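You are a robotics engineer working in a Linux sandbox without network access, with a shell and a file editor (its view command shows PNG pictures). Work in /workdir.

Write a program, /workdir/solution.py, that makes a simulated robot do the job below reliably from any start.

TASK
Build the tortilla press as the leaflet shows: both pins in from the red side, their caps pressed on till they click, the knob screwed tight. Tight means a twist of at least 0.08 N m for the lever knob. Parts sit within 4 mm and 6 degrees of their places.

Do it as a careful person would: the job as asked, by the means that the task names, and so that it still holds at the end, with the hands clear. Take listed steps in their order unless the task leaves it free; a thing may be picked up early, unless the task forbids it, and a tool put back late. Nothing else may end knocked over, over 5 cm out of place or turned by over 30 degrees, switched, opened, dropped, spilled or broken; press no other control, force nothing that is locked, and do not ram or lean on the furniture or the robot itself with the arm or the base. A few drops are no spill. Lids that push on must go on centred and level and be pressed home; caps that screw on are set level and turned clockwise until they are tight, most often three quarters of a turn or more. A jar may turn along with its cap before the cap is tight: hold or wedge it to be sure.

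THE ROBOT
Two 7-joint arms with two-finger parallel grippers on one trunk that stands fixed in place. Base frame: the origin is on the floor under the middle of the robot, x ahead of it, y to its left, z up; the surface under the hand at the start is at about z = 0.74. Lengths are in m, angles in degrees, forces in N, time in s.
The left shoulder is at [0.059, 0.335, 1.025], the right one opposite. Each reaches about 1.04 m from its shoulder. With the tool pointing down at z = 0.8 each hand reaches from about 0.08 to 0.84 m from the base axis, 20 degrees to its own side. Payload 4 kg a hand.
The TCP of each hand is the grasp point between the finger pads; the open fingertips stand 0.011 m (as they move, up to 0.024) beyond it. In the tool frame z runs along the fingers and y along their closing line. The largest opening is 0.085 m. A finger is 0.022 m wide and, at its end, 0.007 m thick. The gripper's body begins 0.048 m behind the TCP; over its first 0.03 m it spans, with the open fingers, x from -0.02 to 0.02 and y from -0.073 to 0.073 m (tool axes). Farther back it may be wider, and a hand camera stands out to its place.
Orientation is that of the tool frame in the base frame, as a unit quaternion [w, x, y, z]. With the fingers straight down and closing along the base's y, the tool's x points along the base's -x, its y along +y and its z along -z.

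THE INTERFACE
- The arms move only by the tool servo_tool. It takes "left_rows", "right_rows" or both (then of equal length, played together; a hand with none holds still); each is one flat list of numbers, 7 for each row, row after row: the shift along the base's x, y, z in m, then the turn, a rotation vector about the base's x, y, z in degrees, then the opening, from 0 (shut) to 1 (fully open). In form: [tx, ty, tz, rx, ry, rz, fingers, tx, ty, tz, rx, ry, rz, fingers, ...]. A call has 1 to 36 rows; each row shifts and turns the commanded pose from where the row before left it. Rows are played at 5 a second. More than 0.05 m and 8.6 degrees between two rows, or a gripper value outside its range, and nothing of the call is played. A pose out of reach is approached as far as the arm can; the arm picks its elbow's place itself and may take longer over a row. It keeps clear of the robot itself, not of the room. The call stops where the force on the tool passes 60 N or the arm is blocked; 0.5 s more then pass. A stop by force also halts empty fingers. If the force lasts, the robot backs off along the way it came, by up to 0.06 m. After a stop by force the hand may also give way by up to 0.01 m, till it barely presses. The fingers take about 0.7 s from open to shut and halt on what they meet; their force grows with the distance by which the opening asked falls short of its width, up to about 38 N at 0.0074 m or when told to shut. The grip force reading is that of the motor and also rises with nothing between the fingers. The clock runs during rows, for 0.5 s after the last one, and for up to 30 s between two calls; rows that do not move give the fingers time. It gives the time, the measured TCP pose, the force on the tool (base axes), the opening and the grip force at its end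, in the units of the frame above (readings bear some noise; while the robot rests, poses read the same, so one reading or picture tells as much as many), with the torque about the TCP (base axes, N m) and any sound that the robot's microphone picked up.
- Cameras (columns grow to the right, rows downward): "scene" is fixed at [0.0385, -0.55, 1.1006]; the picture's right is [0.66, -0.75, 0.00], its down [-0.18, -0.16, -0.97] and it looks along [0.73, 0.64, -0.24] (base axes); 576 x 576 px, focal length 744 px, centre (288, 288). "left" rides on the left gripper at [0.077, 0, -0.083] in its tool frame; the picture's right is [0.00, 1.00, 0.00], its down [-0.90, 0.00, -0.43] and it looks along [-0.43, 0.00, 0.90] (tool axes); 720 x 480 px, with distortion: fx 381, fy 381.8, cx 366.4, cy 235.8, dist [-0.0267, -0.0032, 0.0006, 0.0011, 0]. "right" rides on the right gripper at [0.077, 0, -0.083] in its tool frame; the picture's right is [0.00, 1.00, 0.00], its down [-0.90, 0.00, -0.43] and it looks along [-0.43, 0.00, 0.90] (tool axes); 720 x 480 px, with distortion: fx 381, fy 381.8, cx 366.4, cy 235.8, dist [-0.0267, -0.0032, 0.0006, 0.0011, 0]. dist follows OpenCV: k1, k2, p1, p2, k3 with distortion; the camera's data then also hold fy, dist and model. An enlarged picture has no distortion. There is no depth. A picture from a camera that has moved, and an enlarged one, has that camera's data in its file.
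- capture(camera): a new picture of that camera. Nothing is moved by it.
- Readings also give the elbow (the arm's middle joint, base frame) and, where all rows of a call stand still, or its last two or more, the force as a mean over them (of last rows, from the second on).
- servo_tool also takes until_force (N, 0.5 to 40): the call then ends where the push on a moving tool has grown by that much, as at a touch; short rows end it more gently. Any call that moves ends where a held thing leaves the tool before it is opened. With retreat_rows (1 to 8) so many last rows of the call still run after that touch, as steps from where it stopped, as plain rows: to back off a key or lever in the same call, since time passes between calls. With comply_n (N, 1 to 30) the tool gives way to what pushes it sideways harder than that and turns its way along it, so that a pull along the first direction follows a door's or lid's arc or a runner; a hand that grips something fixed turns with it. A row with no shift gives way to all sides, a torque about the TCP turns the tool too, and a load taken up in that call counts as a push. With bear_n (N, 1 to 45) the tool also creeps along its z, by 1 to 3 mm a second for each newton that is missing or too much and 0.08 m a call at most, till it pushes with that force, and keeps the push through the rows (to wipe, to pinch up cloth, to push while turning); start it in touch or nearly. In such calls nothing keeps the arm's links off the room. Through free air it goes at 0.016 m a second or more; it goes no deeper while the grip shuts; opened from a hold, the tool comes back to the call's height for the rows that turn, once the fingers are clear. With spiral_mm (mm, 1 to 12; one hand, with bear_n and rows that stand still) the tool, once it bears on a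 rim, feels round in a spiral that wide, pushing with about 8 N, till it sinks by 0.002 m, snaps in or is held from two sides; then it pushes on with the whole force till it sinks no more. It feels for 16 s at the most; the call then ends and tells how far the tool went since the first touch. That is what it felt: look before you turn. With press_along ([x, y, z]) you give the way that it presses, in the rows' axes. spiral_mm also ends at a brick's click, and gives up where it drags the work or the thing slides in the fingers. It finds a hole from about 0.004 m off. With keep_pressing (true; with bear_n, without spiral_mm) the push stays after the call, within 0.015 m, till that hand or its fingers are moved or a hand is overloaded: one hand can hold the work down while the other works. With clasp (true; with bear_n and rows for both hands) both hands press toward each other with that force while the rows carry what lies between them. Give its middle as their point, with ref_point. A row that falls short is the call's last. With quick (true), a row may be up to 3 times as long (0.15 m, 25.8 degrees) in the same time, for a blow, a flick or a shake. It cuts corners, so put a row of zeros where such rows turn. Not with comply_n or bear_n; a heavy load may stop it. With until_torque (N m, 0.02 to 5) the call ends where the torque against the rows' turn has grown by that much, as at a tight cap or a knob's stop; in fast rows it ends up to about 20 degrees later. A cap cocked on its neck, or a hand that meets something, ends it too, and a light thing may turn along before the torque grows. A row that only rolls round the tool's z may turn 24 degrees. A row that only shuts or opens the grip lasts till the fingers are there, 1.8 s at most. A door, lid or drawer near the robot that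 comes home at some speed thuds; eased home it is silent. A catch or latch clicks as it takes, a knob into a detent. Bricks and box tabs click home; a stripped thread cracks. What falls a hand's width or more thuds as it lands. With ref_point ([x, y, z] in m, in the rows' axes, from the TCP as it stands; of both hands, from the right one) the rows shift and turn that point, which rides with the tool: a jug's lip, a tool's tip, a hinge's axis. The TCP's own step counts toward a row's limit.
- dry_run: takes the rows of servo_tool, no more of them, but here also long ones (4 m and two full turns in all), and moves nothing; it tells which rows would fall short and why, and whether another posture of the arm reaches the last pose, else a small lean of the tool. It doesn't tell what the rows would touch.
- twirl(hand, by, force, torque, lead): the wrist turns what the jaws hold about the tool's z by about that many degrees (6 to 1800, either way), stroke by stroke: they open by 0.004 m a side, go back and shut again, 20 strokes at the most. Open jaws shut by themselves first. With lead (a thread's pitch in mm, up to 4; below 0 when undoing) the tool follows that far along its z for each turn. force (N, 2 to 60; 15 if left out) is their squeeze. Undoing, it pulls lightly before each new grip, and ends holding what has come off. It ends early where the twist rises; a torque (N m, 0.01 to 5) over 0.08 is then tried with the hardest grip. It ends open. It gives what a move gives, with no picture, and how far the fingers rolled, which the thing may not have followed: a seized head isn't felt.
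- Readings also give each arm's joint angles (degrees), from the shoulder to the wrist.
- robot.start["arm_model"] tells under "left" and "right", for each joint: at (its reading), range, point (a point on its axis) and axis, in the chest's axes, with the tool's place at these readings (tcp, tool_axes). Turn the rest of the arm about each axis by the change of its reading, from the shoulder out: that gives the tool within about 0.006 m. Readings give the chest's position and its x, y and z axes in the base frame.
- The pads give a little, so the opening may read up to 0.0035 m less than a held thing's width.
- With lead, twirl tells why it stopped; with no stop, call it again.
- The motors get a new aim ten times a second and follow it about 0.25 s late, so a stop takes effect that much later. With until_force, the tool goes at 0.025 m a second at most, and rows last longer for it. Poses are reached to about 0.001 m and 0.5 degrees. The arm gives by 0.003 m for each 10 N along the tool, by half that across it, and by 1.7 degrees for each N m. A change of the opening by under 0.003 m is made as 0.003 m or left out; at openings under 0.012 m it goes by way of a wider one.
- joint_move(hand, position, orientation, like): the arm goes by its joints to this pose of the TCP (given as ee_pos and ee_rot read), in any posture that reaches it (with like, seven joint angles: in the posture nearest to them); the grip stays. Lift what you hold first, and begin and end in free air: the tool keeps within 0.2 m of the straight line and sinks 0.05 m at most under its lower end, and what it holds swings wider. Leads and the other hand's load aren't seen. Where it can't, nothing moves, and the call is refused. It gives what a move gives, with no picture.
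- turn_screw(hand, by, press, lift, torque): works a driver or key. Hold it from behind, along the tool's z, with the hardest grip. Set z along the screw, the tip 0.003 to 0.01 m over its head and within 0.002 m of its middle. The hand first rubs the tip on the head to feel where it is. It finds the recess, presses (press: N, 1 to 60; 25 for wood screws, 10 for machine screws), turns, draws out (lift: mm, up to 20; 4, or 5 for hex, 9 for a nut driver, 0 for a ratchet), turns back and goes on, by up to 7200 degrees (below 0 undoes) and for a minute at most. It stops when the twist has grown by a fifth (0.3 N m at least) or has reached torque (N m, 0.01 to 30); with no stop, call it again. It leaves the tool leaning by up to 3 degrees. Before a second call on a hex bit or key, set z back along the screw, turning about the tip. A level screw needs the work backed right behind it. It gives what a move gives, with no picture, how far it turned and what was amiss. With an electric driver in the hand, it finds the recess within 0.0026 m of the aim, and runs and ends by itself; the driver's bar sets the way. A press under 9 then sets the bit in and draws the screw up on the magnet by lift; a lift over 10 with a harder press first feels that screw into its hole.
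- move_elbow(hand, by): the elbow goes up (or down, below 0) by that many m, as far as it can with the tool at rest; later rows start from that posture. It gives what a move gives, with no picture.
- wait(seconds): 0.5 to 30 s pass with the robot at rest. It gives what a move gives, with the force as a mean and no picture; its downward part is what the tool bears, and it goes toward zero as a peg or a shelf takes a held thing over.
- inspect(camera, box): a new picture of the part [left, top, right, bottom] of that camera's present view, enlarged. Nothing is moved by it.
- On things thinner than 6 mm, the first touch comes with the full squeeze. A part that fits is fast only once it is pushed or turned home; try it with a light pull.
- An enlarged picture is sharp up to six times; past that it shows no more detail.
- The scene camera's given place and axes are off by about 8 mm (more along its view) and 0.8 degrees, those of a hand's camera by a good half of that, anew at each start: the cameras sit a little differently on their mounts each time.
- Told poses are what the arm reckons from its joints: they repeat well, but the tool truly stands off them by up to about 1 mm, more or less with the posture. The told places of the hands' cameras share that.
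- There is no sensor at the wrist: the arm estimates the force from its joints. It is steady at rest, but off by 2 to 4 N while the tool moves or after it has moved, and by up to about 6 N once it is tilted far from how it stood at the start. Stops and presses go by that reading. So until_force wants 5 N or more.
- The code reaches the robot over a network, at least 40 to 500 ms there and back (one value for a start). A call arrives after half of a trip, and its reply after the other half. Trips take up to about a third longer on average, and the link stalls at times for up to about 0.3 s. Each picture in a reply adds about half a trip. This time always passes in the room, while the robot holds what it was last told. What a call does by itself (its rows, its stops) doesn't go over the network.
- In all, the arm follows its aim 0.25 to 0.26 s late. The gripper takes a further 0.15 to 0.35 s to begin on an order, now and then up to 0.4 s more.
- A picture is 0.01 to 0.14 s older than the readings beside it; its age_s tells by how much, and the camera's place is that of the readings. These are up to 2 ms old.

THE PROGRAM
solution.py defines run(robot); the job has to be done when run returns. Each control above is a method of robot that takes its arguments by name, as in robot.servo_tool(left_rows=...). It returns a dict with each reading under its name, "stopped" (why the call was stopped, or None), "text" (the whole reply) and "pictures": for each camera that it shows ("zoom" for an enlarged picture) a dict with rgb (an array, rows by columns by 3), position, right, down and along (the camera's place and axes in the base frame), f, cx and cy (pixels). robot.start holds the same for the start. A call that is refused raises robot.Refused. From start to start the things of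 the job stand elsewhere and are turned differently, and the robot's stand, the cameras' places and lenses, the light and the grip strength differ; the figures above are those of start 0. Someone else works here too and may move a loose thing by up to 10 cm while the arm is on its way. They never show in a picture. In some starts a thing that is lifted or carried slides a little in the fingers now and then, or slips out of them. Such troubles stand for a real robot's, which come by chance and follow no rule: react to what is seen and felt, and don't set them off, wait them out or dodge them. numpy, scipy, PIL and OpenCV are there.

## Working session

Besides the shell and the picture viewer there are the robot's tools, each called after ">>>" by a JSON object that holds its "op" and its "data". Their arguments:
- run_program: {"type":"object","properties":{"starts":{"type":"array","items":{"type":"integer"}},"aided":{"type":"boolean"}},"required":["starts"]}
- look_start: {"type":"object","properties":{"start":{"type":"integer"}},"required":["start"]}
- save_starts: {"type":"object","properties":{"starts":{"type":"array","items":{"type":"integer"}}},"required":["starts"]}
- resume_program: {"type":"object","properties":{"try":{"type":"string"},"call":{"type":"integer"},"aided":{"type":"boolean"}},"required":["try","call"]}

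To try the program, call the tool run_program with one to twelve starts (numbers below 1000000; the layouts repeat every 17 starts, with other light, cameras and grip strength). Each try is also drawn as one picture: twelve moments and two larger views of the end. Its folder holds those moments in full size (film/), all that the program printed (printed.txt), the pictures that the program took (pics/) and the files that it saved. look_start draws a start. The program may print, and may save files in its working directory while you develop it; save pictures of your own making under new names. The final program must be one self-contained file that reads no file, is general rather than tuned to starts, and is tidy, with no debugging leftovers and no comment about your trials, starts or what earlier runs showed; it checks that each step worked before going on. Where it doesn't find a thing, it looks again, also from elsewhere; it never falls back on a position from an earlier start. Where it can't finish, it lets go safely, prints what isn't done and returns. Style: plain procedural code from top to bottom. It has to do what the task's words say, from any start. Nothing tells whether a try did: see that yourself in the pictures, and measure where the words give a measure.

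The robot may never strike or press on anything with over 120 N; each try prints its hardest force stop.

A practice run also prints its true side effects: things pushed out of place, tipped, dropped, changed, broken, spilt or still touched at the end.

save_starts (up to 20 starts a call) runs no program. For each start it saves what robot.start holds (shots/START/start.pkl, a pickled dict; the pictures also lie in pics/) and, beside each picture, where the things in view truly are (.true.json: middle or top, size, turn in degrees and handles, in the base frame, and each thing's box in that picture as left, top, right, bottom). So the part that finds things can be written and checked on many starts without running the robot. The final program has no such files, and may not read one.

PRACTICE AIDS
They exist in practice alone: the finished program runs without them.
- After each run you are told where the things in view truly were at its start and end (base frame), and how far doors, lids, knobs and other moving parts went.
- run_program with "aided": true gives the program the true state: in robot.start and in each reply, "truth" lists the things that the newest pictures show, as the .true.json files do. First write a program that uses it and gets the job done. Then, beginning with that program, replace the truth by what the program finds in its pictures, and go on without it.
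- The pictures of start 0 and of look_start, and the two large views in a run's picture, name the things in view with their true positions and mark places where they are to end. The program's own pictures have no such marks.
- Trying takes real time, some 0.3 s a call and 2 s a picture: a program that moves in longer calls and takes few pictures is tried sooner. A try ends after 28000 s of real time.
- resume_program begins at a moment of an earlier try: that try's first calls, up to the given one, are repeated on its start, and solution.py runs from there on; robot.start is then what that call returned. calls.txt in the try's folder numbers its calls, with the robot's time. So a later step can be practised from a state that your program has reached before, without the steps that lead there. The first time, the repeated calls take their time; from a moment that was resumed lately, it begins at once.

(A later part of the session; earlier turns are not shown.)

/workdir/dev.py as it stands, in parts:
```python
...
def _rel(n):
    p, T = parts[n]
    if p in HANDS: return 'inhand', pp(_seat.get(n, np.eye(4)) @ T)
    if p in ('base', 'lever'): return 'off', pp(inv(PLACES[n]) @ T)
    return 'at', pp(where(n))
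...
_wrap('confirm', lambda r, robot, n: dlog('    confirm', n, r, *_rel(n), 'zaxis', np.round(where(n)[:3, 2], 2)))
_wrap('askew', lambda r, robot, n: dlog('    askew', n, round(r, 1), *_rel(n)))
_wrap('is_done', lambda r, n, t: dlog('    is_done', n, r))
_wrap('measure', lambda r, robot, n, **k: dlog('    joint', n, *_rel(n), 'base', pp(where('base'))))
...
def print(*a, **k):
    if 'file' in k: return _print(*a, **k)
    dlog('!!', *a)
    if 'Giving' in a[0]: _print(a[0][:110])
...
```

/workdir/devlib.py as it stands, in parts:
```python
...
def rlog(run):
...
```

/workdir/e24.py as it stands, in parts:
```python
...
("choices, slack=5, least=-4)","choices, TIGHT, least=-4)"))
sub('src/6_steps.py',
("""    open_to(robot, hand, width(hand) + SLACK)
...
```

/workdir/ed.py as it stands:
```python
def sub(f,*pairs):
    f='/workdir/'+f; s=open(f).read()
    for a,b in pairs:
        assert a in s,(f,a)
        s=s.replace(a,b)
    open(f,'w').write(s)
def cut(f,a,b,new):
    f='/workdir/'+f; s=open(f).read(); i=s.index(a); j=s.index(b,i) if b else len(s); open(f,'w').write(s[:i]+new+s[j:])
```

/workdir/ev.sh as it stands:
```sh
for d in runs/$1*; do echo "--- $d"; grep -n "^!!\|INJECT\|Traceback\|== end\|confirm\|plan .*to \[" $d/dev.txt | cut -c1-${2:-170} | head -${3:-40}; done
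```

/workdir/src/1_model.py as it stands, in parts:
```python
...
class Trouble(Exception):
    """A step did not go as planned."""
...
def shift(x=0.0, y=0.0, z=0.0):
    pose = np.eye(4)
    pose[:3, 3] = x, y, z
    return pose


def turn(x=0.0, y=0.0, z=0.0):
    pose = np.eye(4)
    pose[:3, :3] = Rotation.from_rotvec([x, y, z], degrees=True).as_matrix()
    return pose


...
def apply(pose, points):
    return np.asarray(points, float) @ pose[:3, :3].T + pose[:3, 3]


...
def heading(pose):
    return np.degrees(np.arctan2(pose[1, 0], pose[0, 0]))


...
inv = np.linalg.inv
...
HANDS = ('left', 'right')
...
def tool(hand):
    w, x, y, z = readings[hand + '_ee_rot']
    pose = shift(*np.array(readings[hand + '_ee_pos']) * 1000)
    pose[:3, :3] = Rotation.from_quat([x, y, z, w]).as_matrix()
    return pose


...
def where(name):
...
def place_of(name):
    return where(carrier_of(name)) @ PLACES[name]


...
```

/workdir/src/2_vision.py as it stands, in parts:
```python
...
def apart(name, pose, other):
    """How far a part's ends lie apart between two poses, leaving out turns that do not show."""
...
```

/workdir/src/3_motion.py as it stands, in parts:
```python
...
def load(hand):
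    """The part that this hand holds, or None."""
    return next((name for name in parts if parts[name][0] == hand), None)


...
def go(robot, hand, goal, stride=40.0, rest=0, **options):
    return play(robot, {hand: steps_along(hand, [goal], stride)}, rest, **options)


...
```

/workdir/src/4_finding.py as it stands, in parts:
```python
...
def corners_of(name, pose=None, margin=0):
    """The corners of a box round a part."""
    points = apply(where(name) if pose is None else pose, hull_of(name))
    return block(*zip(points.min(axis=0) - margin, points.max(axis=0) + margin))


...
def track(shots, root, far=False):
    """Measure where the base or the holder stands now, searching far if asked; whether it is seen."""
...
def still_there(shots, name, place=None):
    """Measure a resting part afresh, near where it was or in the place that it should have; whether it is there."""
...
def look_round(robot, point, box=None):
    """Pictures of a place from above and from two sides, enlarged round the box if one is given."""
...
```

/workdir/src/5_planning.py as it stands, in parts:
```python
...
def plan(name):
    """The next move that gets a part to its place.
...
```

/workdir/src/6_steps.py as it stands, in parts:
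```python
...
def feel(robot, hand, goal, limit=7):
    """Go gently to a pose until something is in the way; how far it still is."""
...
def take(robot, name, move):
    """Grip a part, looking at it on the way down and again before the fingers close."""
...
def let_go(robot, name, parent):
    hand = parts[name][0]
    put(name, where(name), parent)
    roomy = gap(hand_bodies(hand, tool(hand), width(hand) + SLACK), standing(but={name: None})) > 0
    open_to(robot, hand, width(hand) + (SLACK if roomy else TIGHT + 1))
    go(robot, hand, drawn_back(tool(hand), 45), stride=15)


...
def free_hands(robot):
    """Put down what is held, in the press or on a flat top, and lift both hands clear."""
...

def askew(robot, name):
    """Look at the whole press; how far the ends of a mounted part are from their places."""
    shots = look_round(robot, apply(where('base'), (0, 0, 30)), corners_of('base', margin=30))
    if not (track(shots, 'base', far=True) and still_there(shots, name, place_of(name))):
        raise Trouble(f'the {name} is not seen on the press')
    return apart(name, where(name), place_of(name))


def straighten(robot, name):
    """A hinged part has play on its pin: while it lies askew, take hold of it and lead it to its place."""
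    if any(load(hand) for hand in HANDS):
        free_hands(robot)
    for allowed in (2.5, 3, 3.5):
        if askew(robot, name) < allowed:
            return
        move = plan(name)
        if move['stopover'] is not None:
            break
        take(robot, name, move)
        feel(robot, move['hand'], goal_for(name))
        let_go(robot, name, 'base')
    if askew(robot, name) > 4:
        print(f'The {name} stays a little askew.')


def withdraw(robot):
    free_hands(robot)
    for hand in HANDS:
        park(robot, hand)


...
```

>>> {"op": "run_program", "data": {"starts": [25,23,29,30]}}

```text
start 25: the program ran to its end; ended at 1156 s after 476 calls; force stops 0; side effects: none; picture: runs/024_start25/film.png
truly, at the start (base frame, m): press base middle [0.711, 0.047, 0.761], turned -90.0 degrees; short press post middle [0.781, -0.153, 0.785], turned -90.0 degrees; short press post middle [0.726, -0.153, 0.785], turned -90.0 degrees; tall press post middle [0.782, -0.233, 0.8], turned -90.0 degrees; tall press post middle [0.727, -0.233, 0.8], turned -90.0 degrees; press plate middle [0.726, 0.304, 0.772], turned -90.0 degrees; press lever middle [0.591, 0.259, 0.766], turned -90.0 degrees; hinge pin middle [0.612, -0.144, 0.77], turned -90.0 degrees; hinge pin middle [0.612, -0.199, 0.77], turned -90.0 degrees; pin cap middle [0.651, -0.264, 0.768], turned -90.0 degrees; pin cap middle [0.586, -0.264, 0.768], turned -90.0 degrees; lever knob middle [0.581, -0.068, 0.766], turned -90.0 degrees; parts holder middle [0.682, -0.203, 0.76], turned -90.0 degrees; press kit board middle [0.681, 0.047, 0.744], turned -90.0 degrees
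truly, at the end (base frame, m): press base middle [0.711, 0.047, 0.761], turned -90.0 degrees; short press post middle [0.732, 0.145, 0.789], turned -91.0 degrees; short press post middle [0.69, 0.145, 0.789], turned -90.0 degrees; tall press post middle [0.733, -0.051, 0.804], turned -90.0 degrees; tall press post middle [0.691, -0.051, 0.804], turned -90.0 degrees; press plate middle [0.711, 0.068, 0.798], turned -90.0 degrees; press lever middle [0.711, 0.064, 0.84], turned -90.0 degrees; hinge pin middle [0.711, 0.145, 0.807], turned -91.0 degrees; hinge pin middle [0.711, -0.051, 0.833], turned -89.0 degrees; pin cap middle [0.751, -0.05, 0.833], turned -89.0 degrees; pin cap middle [0.751, 0.144, 0.807], turned -91.0 degrees; lever knob middle [0.711, 0.179, 0.864], turned -88.0 degrees

start 23: the program ran to its end; ended at 1160 s after 501 calls; force stops 0; side effects: none; picture: runs/024_start23/film.png
truly, at the start (base frame, m): press base middle [0.71, 0.07, 0.761], turned -90.0 degrees; short press post middle [0.78, -0.13, 0.785], turned -90.0 degrees; short press post middle [0.725, -0.13, 0.785], turned -90.0 degrees; tall press post middle [0.78, -0.21, 0.8], turned -90.0 degrees; tall press post middle [0.725, -0.21, 0.8], turned -90.0 degrees; press plate middle [0.725, 0.326, 0.772], turned -90.0 degrees; press lever middle [0.59, 0.282, 0.766], turned -90.0 degrees; hinge pin middle [0.61, -0.121, 0.77], turned -90.0 degrees; hinge pin middle [0.61, -0.176, 0.77], turned -90.0 degrees; pin cap middle [0.649, -0.241, 0.768], turned -90.0 degrees; pin cap middle [0.584, -0.241, 0.768], turned -90.0 degrees; lever knob middle [0.58, -0.045, 0.766], turned -90.0 degrees; parts holder middle [0.68, -0.18, 0.76], turned -90.0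 degrees; press kit board middle [0.68, 0.07, 0.744], turned -90.0 degrees
truly, at the end (base frame, m): press base middle [0.71, 0.07, 0.761], turned -90.0 degrees; short press post middle [0.731, 0.168, 0.789], turned -90.0 degrees; short press post middle [0.689, 0.168, 0.789], turned -90.0 degrees; tall press post middle [0.732, -0.029, 0.804], turned -90.0 degrees; tall press post middle [0.689, -0.029, 0.804], turned -90.0 degrees; press plate middle [0.709, 0.091, 0.798], turned -90.0 degrees; press lever middle [0.712, 0.084, 0.84], turned -90.0 degrees; hinge pin middle [0.709, 0.168, 0.807], turned -90.0 degrees; hinge pin middle [0.711, -0.029, 0.834], turned -90.0 degrees; pin cap middle [0.751, -0.029, 0.834], turned -90.0 degrees; pin cap middle [0.749, 0.168, 0.807], turned -90.0 degrees; lever knob middle [0.712, 0.199, 0.864], turned -78.0 degrees

start 29: the program ran to its end; ended at 1170 s after 491 calls; force stops 0; side effects: none; picture: runs/024_start29/film.png
truly, at the start (base frame, m): press base middle [0.71, 0.07, 0.761], turned -90.0 degrees; short press post middle [0.78, -0.13, 0.785], turned -90.0 degrees; short press post middle [0.725, -0.13, 0.785], turned -90.0 degrees; tall press post middle [0.78, -0.21, 0.8], turned -90.0 degrees; tall press post middle [0.725, -0.21, 0.8], turned -90.0 degrees; press plate middle [0.725, 0.326, 0.772], turned -90.0 degrees; press lever middle [0.59, 0.282, 0.766], turned -90.0 degrees; hinge pin middle [0.61, -0.121, 0.77], turned -90.0 degrees; hinge pin middle [0.61, -0.176, 0.77], turned -90.0 degrees; pin cap middle [0.649, -0.241, 0.768], turned -90.0 degrees; pin cap middle [0.584, -0.241, 0.768], turned -90.0 degrees; lever knob middle [0.58, -0.045, 0.766],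 turned -90.0 degrees; parts holder middle [0.68, -0.18, 0.76], turned -90.0 degrees; press kit board middle [0.68, 0.07, 0.744], turned -90.0 degrees
truly, at the end (base frame, m): press base middle [0.71, 0.07, 0.761], turned -90.0 degrees; short press post middle [0.731, 0.168, 0.789], turned -90.0 degrees; short press post middle [0.689, 0.168, 0.789], turned -90.0 degrees; tall press post middle [0.732, -0.028, 0.804], turned -90.0 degrees; tall press post middle [0.689, -0.028, 0.804], turned -90.0 degrees; press plate middle [0.71, 0.092, 0.798], turned -90.0 degrees; press lever middle [0.712, 0.087, 0.84], turned -90.0 degrees; hinge pin middle [0.71, 0.168, 0.807], turned -89.0 degrees; hinge pin middle [0.71, -0.028, 0.833], turned -89.0 degrees; pin cap middle [0.75, -0.028, 0.834], turned -89.0 degrees; pin cap middle [0.75, 0.169, 0.807], turned -89.0 degrees; lever knob middle [0.712, 0.201, 0.864], turned -89.0 degrees

start 30: the program ran to its end; ended at 1194 s after 554 calls; force stops 0; side effects: none; picture: runs/024_start30/film.png
truly, at the start (base frame, m): press base middle [0.71, 0.07, 0.761], turned -90.0 degrees; short press post middle [0.78, -0.13, 0.785], turned -90.0 degrees; short press post middle [0.725, -0.13, 0.785], turned -90.0 degrees; tall press post middle [0.78, -0.21, 0.8], turned -90.0 degrees; tall press post middle [0.725, -0.21, 0.8], turned -90.0 degrees; press plate middle [0.725, 0.326, 0.772], turned -90.0 degrees; press lever middle [0.59, 0.282, 0.766], turned -90.0 degrees; hinge pin middle [0.61, -0.121, 0.77], turned -90.0 degrees; hinge pin middle [0.61, -0.176, 0.77], turned -90.0 degrees; pin cap middle [0.649, -0.241, 0.768], turned -90.0 degrees; pin cap middle [0.584, -0.241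, 0.768], turned -90.0 degrees; lever knob middle [0.58, -0.045, 0.766], turned -90.0 degrees
truly, at the end (base frame, m): press base middle [0.71, 0.07, 0.761], turned -90.0 degrees; short press post middle [0.731, 0.168, 0.789], turned -90.0 degrees; short press post middle [0.689, 0.168, 0.789], turned -90.0 degrees; tall press post middle [0.731, -0.028, 0.804], turned -90.0 degrees; tall press post middle [0.689, -0.028, 0.804], turned -90.0 degrees; press plate middle [0.711, 0.092, 0.798], turned -90.0 degrees; press lever middle [0.71, 0.085, 0.84], turned -90.0 degrees; hinge pin middle [0.71, 0.168, 0.807], turned -90.0 degrees; hinge pin middle [0.71, -0.029, 0.833], turned -90.0 degrees; pin cap middle [0.75, -0.029, 0.833], turned -90.0 degrees; pin cap middle [0.75, 0.168, 0.807], turned -90.0 degrees; lever knob middle [0.711, 0.2, 0.864], turned -78.0 degrees
```

```bash
cd /workdir && cp -r src src_024 && sh ev.sh 024; grep -h "askew" runs/024*/dev.txt; tac runs/024_start23/dev.txt | sed '/mount knob/q' | tac | grep -v "capture\|inspect" | cut -c1-150 | tail -n +12 | head -70
```

```text
--- runs/024_start23
249:!! Starting afresh, as the plate is not where it was.
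294:    confirm plate True at [689.2, 312.2, 748.0, 0.1, 0.5, -0.2] zaxis [ 0.01 -0.    1.  ]
793:== end 501 cpu 76
--- runs/024_start25
756:== end 476 cpu 71
--- runs/024_start29
780:== end 490 cpu 68
--- runs/024_start30
477:!! Starting afresh, as the lever is not where it was.
526:    confirm lever True at [575.2, 211.3, 747.7, -0.0, 0.3, -0.9] zaxis [0.01 0.   1.  ]
868:== end 554 cpu 96
    askew plate 2.3 off [-1.5, 0.2, 0.9, -0.0, 0.6, 0.2]
    askew lever 5.6 off [3.7, -2.7, -0.1, 0.1, 0.9, -0.3]
    askew lever 2.9 off [1.6, -1.8, 0.3, 0.2, 0.7, 0.0]
    askew plate 2.5 off [-1.0, -0.3, 1.3, 0.0, 0.7, -0.1]
    askew lever 6.3 off [4.2, -3.0, -0.6, -0.0, 0.5, -0.4]
    askew lever 3.8 off [2.0, -1.2, 0.1, 0.1, 0.8, -0.5]
    askew lever 0.8 off [-0.5, 0.3, -0.3, 0.0, 0.4, 0.1]
    askew plate 2.3 off [-0.8, 0.6, 0.7, 0.0, 0.7, -0.4]
    askew lever 7.0 off [4.3, -3.0, -1.0, 0.1, 0.9, -0.7]
    askew lever 4.7 off [2.5, -1.7, -0.7, 0.4, 0.7, -0.6]
    askew lever 2.4 off [1.7, -0.1, -0.6, 0.3, 0.5, 0.0]
    askew plate 2.7 off [-0.7, 0.1, 1.5, 0.0, 0.7, -0.4]
    askew plate 2.7 off [-0.6, 0.9, 1.5, 0.1, 0.7, -0.1]
    askew lever 8.5 off [4.8, -3.7, -1.1, 0.2, 0.4, -1.1]
    askew lever 4.3 off [2.4, -2.3, -0.5, 0.1, 0.6, -0.4]
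    askew lever 1.8 off [0.4, -1.4, -0.6, 0.1, 0.6, -0.1]
  [416] 761s l [580.1, -46.3, 802.2] F[-1.6, -0.5, -0.7] w30.7
  [417] 767s l [712.0, 200.9, 908.3] F[-1.6, 0.1, 0.3] w30.7 q[11, 59, -1, 36, 0, 87, 26]
  [418] 768s r [420.1, -500.5, 1000.9] F[-3.4, 1.5, -3.0] w85.1
  [419] 773s r [615.5, 87.8, 1001.0] F[-6.7, 1.8, -2.8] w85.1 q[1, 45, -40, 112, 14, -37, 21]
  [420] 775s r [616.1, 87.6, 924.5] F[-5.6, 1.5, -2.0] w85.1
    settle base 0.84 at [709.9, 69.1, 773.9, -0.0, 0.0, -0.1]
    settle base 0.87 at [710.0, 69.0, 773.9, -0.0, 0.0, -0.1]
    settle base 0.88 at [709.9, 69.2, 773.9, -0.0, 0.0, -0.0]
    settle base 0.88 at [709.9, 69.2, 773.9, -0.0, 0.0, -0.0]
    settle knob 0.95 inhand [0.5, -0.9, 0.4, -0.7, -0.5, -0.0]
    joint knob inhand [0.5, -0.9, 0.1, -1.4, -1.6, 0.0] base [710.9, 68.4, 773.6, 0.0, 0.0, 0.0]
  [424] 780s l [713.6, 199.4, 898.3] F[-1.1, -1.5, 0.8] w30.7
    settle base 0.88 at [709.9, 69.3, 773.9, -0.0, 0.0, -0.1]
    settle knob 0.92 inhand [0.8, -0.9, -0.0, -1.6, -1.9, 0.0]
    joint knob inhand [0.8, -0.9, -0.0, -1.6, -1.9, 0.0] base [710.9, 68.7, 773.3, -0.0, 0.0, -0.1]
  [427] 783s l [713.8, 199.4, 891.7] F[-0.5, -0.7, 0.8] w30.7
  [428] 784s l [714.1, 199.6, 882.6] F[-1.7, 0.2, 2.8] w30.7 stopped in row 4 (left hand): the force on the tool changed by as much as was asked; the 
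  [429] 786s l [713.9, 199.6, 882.6] F[-0.9, -0.2, 2.3] w30.7 stopped in row 2 (left hand): the force on the tool changed by as much as was asked; the
    feel left 6.4
  [430] 787s l [713.6, 199.4, 882.6] F[-0.4, 0.2, 0.3] w43.2
  [431] 788s l [711.9, 198.2, 878.4] F[-0.9, -0.4, 1.1] w43.2
  [432] 822s l [712.1, 197.6, 879.2] F[-0.5, -0.3, -0.3] w45.1 fingers rolled: 360.0 strokes: 4
  [433] 823s l [713.5, 199.2, 879.2] F[-1.8, -0.6, 0.3] w41.9
  [434] 858s l [713.6, 200.3, 879.1] F[-1.9, -0.7, -1.1] w45.1 fingers rolled: 360.0 strokes: 4
  [435] 860s l [713.6, 200.3, 879.0] F[-1.7, -0.7, -1.1] w41.9
  [436] 894s l [713.4, 198.6, 879.5] F[-1.1, -0.1, -0.5] w45.1 fingers rolled: 360.0 strokes: 4
  [437] 895s l [713.2, 198.8, 879.1] F[-1.3, 0.0, 0.1] w41.9
  [438] 930s l [713.8, 198.8, 879.5] F[-0.8, -0.7, 0.7] w45.1 fingers rolled: 360.0 strokes: 4
  [439] 932s l [713.8, 198.8, 879.4] F[-0.7, -0.9, 0.5] w42.4
  [440] 967s l [713.0, 198.5, 880.3] F[-1.8, -0.9, 0.2] w45.1 fingers rolled: 360.0 strokes: 4
  [441] 968s l [713.4, 198.4, 879.4] F[-1.4, -1.7, -0.3] w42.4
  [442] 1010s l [714.0, 198.4, 880.9] F[-1.4, -0.7, -0.3] w45.1 fingers rolled: 327.0 strokes: 5 stopped: the twist at the wrist rose to the torque as
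  [443] 1012s l [713.1, 199.0, 878.9] F[-1.4, -1.1, 0.9] w42.4
  [444] 1025s l [713.3, 198.5, 879.5] F[0.0, -1.1, 0.8] w46.1 fingers rolled: 2.0 strokes: 2 stopped: the twist at the wrist rose to the torque asked 
  [445] 1026s l [713.3, 199.6, 878.9] F[-1.8, -0.5, -1.1] w42.9
  [446] 1028s l [713.7, 200.2, 923.0] F[-0.3, -2.0, -0.3] w42.9
    settle base 0.81 at [711.0, 68.6, 773.9, 0.0, 0.0, -0.1]
    settle base 0.87 at [711.7, 68.6, 773.9, -0.0, 0.0, 0.2]
    settle knob 0.96 off [-1.1, 0.4, -0.6, -0.0, -0.3, -0.0]
    is_done knob True
  [449] 1032s r [616.2, 87.5, 1000.0] F[-7.0, 2.2, -3.4] w85.1
  [450] 1037s r [420.0, -500.1, 999.9] F[-2.2, 3.3, -3.9] w85.1 q[-50, 1, -11, 123, -32, 36, 63]
  [451] 1039s r [420.2, -500.0, 999.7] F[-2.2, 3.2, -3.9] w85.1
  [452] 1041s l [675.6, 209.4, 999.9] F[-0.5, -1.2, -0.4] w85.1
  [453] 1045s l [625.5, 67.8, 1000.3] F[0.1, 1.5, 0.9] w85.1 q[40, 28, 12, 85, 14, 42, -39]
  [454] 1046s l [625.2, 69.3, 990.6] F[-1.0, -1.2, 1.1] w85.1
  [456] 1048s l [625.0, 69.4, 1000.0] F[-0.8, -1.7, -0.6] w85.1
  [457] 1055s l [654.2, 227.1, 1000.2] F[-2.5, -0.9, -1.3] w85.1 q[-50, 64, -74, 85, 3, 43, 75]
  [458] 1057s l [653.5, 226.3, 923.0] F[-2.5, -0.5, -0.3] w85.1
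  [460] 1059s l [653.3, 226.5, 1000.1] F[-4.1, -0.4, -2.5] w85.1
  [461] 1063s l [419.8, 499.7, 1000.5] F[0.8, -0.7, 0.3] w85.1 q[-54, 1, -14, 123, -33, 36, 63]
  [462] 1064s l [420.9, 500.4, 999.4] F[0.7, -0.3, 1.0] w85.1
  [463] 1066s r [420.2, -500.0, 999.7] F[-4.1, 3.0, -3.1] w85.1
  [464] 1072s r [597.6, -67.5, 1000.4] F[-6.3, 2.3, -2.5] w85.1 q[-24, 36, -44, 120, 46, -27, -4]
  [465] 1073s r [596.9, -67.3, 902.6] F[-5.8, 2.5, -0.8] w85.1
    settle base 0.83 at [710.5, 69.6, 774.2, 0.0, 0.1, 0.1]
    settle base 0.88 at [710.4, 69.7, 774.1, 0.0, 0.1, 0.1]
    settle lever 0.91 off [3.7, -2.7, -0.1, 0.1, 0.9, -0.3]
    askew lever 5.6 off [3.7, -2.7, -0.1, 0.1, 0.9, -0.3]
    plan lever left 22 pick [714.5, 42.2, 852.0] z [-0.02 -0.42 -0.91] to PLACE z [-0.   -0.42 -0.91]
  [467] 1080s l [420.7, 500.5, 999.5] F[-0.4, 0.5, 1.1] w33.9
  [468] 1084s l [676.7, 59.3, 1000.2] F[-2.2, 0.0, -0.4] w33.9 q[3, 53, -33, 42, 2, 81, 68]
  [469] 1087s l [715.5, 43.0, 901.6] F[-2.4, -0.9, -0.4] w33.9
    settle base 0.69 at [710.4, 67.2, 774.0, -0.0, 0.0, 0.6]
    settle base 0.81 at [711.0, 66.8, 774.1, -0.0, 0.0, 0.6]
    settle lever 0.88 off [2.4, -1.5, 0.0, 0.1, 0.9, -0.9]
  [471] 1089s l [713.9, 40.6, 890.2] F[-1.7, -0.5, 0.8] w33.9
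  [472] 1092s l [713.2, 40.9, 851.9] F[-1.8, -1.6, -0.7] w33.9
    feel left 0.5
    settle base 0.79 at [711.7, 66.5, 773.9, -0.0, 0.0, 0.4]
```

View /workdir/runs/024_start25/film.png

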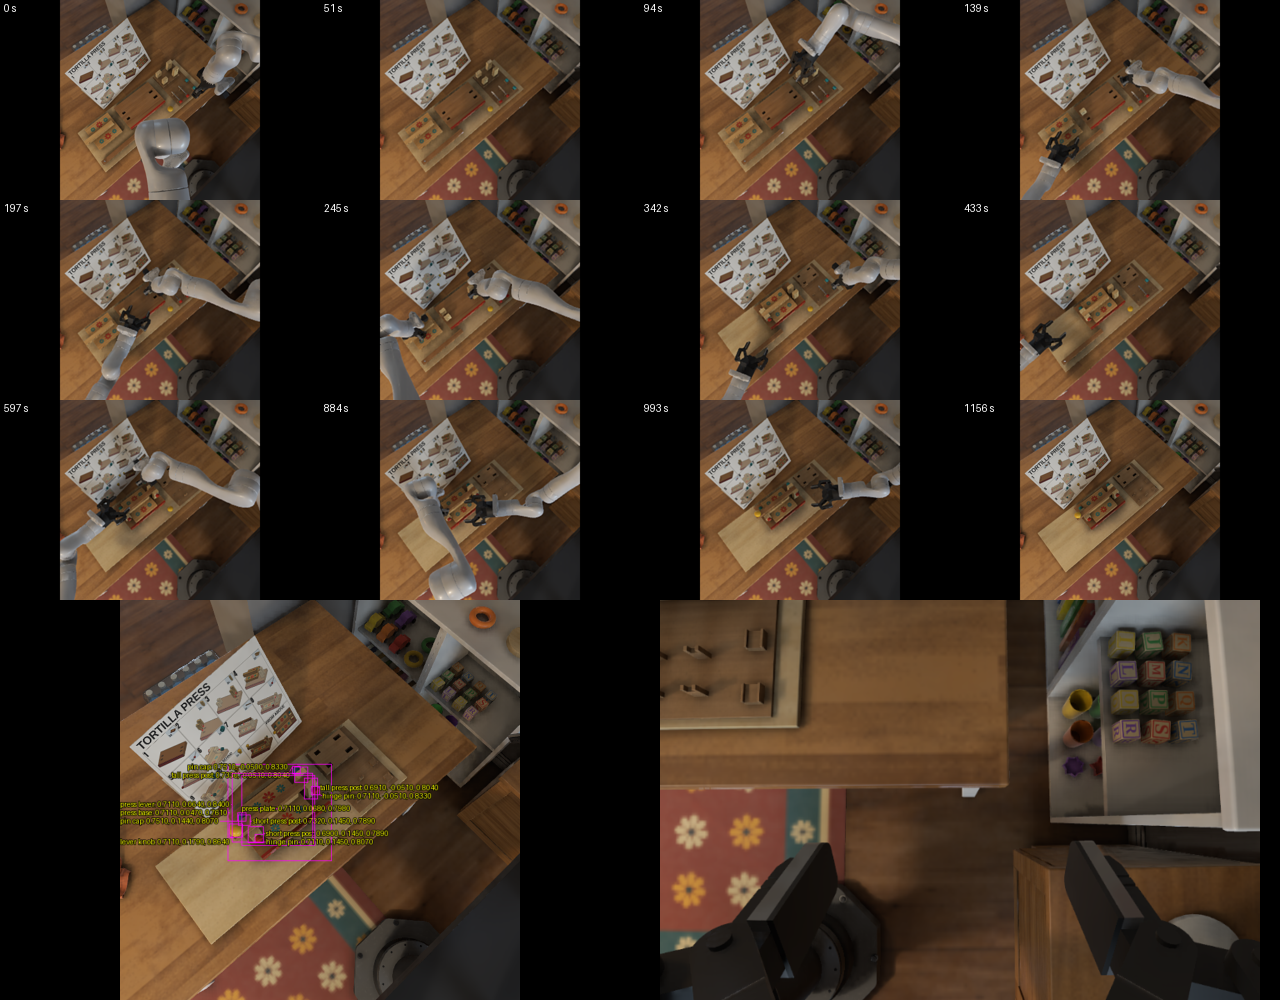

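```bash
cd /workdir && grep -il "crack" runs/*/dev.txt | head; grep -h -o "sound[^.]*\|heard[^.]*" runs/02[34]*/dev.txt | sort | uniq -c | sort -rn | head; python - <<'EOF'
from ed import *
cut('src/6_steps.py','def askew(','def withdraw(','''def askew(robot, name):
    """Look at the whole press; the level move that would bring a part to its place, and how far its ends would go."""
    shots = look_round(robot, apply(where('base'), (0, 0, 30)), corners_of('base', margin=30))
    if not (track(shots, 'base', far=True) and still_there(shots, name, place_of(name))):
        raise Trouble(f'the {name} is not seen on the press')
    level = shift(*where(name)[:2, 3], place_of(name)[2, 3]) @ turn(z=heading(where(name)))
    return place_of(name) @ inv(level), apart(name, level, place_of(name))


def straighten(robot, name):
    """A hinged part has play on its pin: while it lies askew, take hold of it and lead it to its place."""
    if any(load(hand) for hand in HANDS):
        free_hands(robot)
    for allowed in (2, 2.3, 2.6, 3):
        correction, distance = askew(robot, name)
        if distance < allowed:
            return
        move = plan(name)
        if move['stopover'] is not None:
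            break
        take(robot, name, move)
        feel(robot, move['hand'], correction @ tool(move['hand']))
        let_go(robot, name, 'base')
    if askew(robot, name)[1] > 4:
        print(f'The {name} stays askew.')


''')
sub('dev.py',("n, round(r, 1), *_rel(n)))\n_wrap('is_done'","n, round(r[1], 1), *_rel(n)))\n_wrap('is_done'"))
EOF
sh build.sh dev.py; python - <<'EOF'
import sys; sys.path.insert(0,'/workdir')
from devlib import *
for run in ('024_start23','024_start30'):
    L=rlog(run); s=set()
    for e in L:
        for l in e[2]['text'].split('\n'):
            if not l.startswith(('left_','right_','clock','chest','left joints','right joints')): s.add(''.join(c for c in l if not c.isdigit())[:130])
    print(run); print('\n'.join(sorted(s)))
EOF
```

```text
     31 heard: snap
      1 heard: thud stopped in row 7 (left hand): the held thing left the tool; the commanded pose is now the measured one
024_start23
. times; it has an f, cx and cy of its own
fingers rolled: .
heard: snap
stopped in row  (left hand): the force on the tool changed by as much as was asked; the commanded pose now lies on the row's line,
stopped in row  (right hand): the force on the tool changed by as much as was asked; the commanded pose now lies on the row's line
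stopped: the twist at the wrist rose to the torque asked for
strokes: 
taken
024_start30
. times; it has an f, cx and cy of its own
fingers rolled: .
heard: snap
stopped in row  (left hand): the force on the tool changed by as much as was asked; the commanded pose now lies on the row's line,
stopped in row  (right hand): the force on the tool changed by as much as was asked; the commanded pose now lies on the row's line
stopped: the twist at the wrist rose to the torque asked for
strokes: 
taken
```

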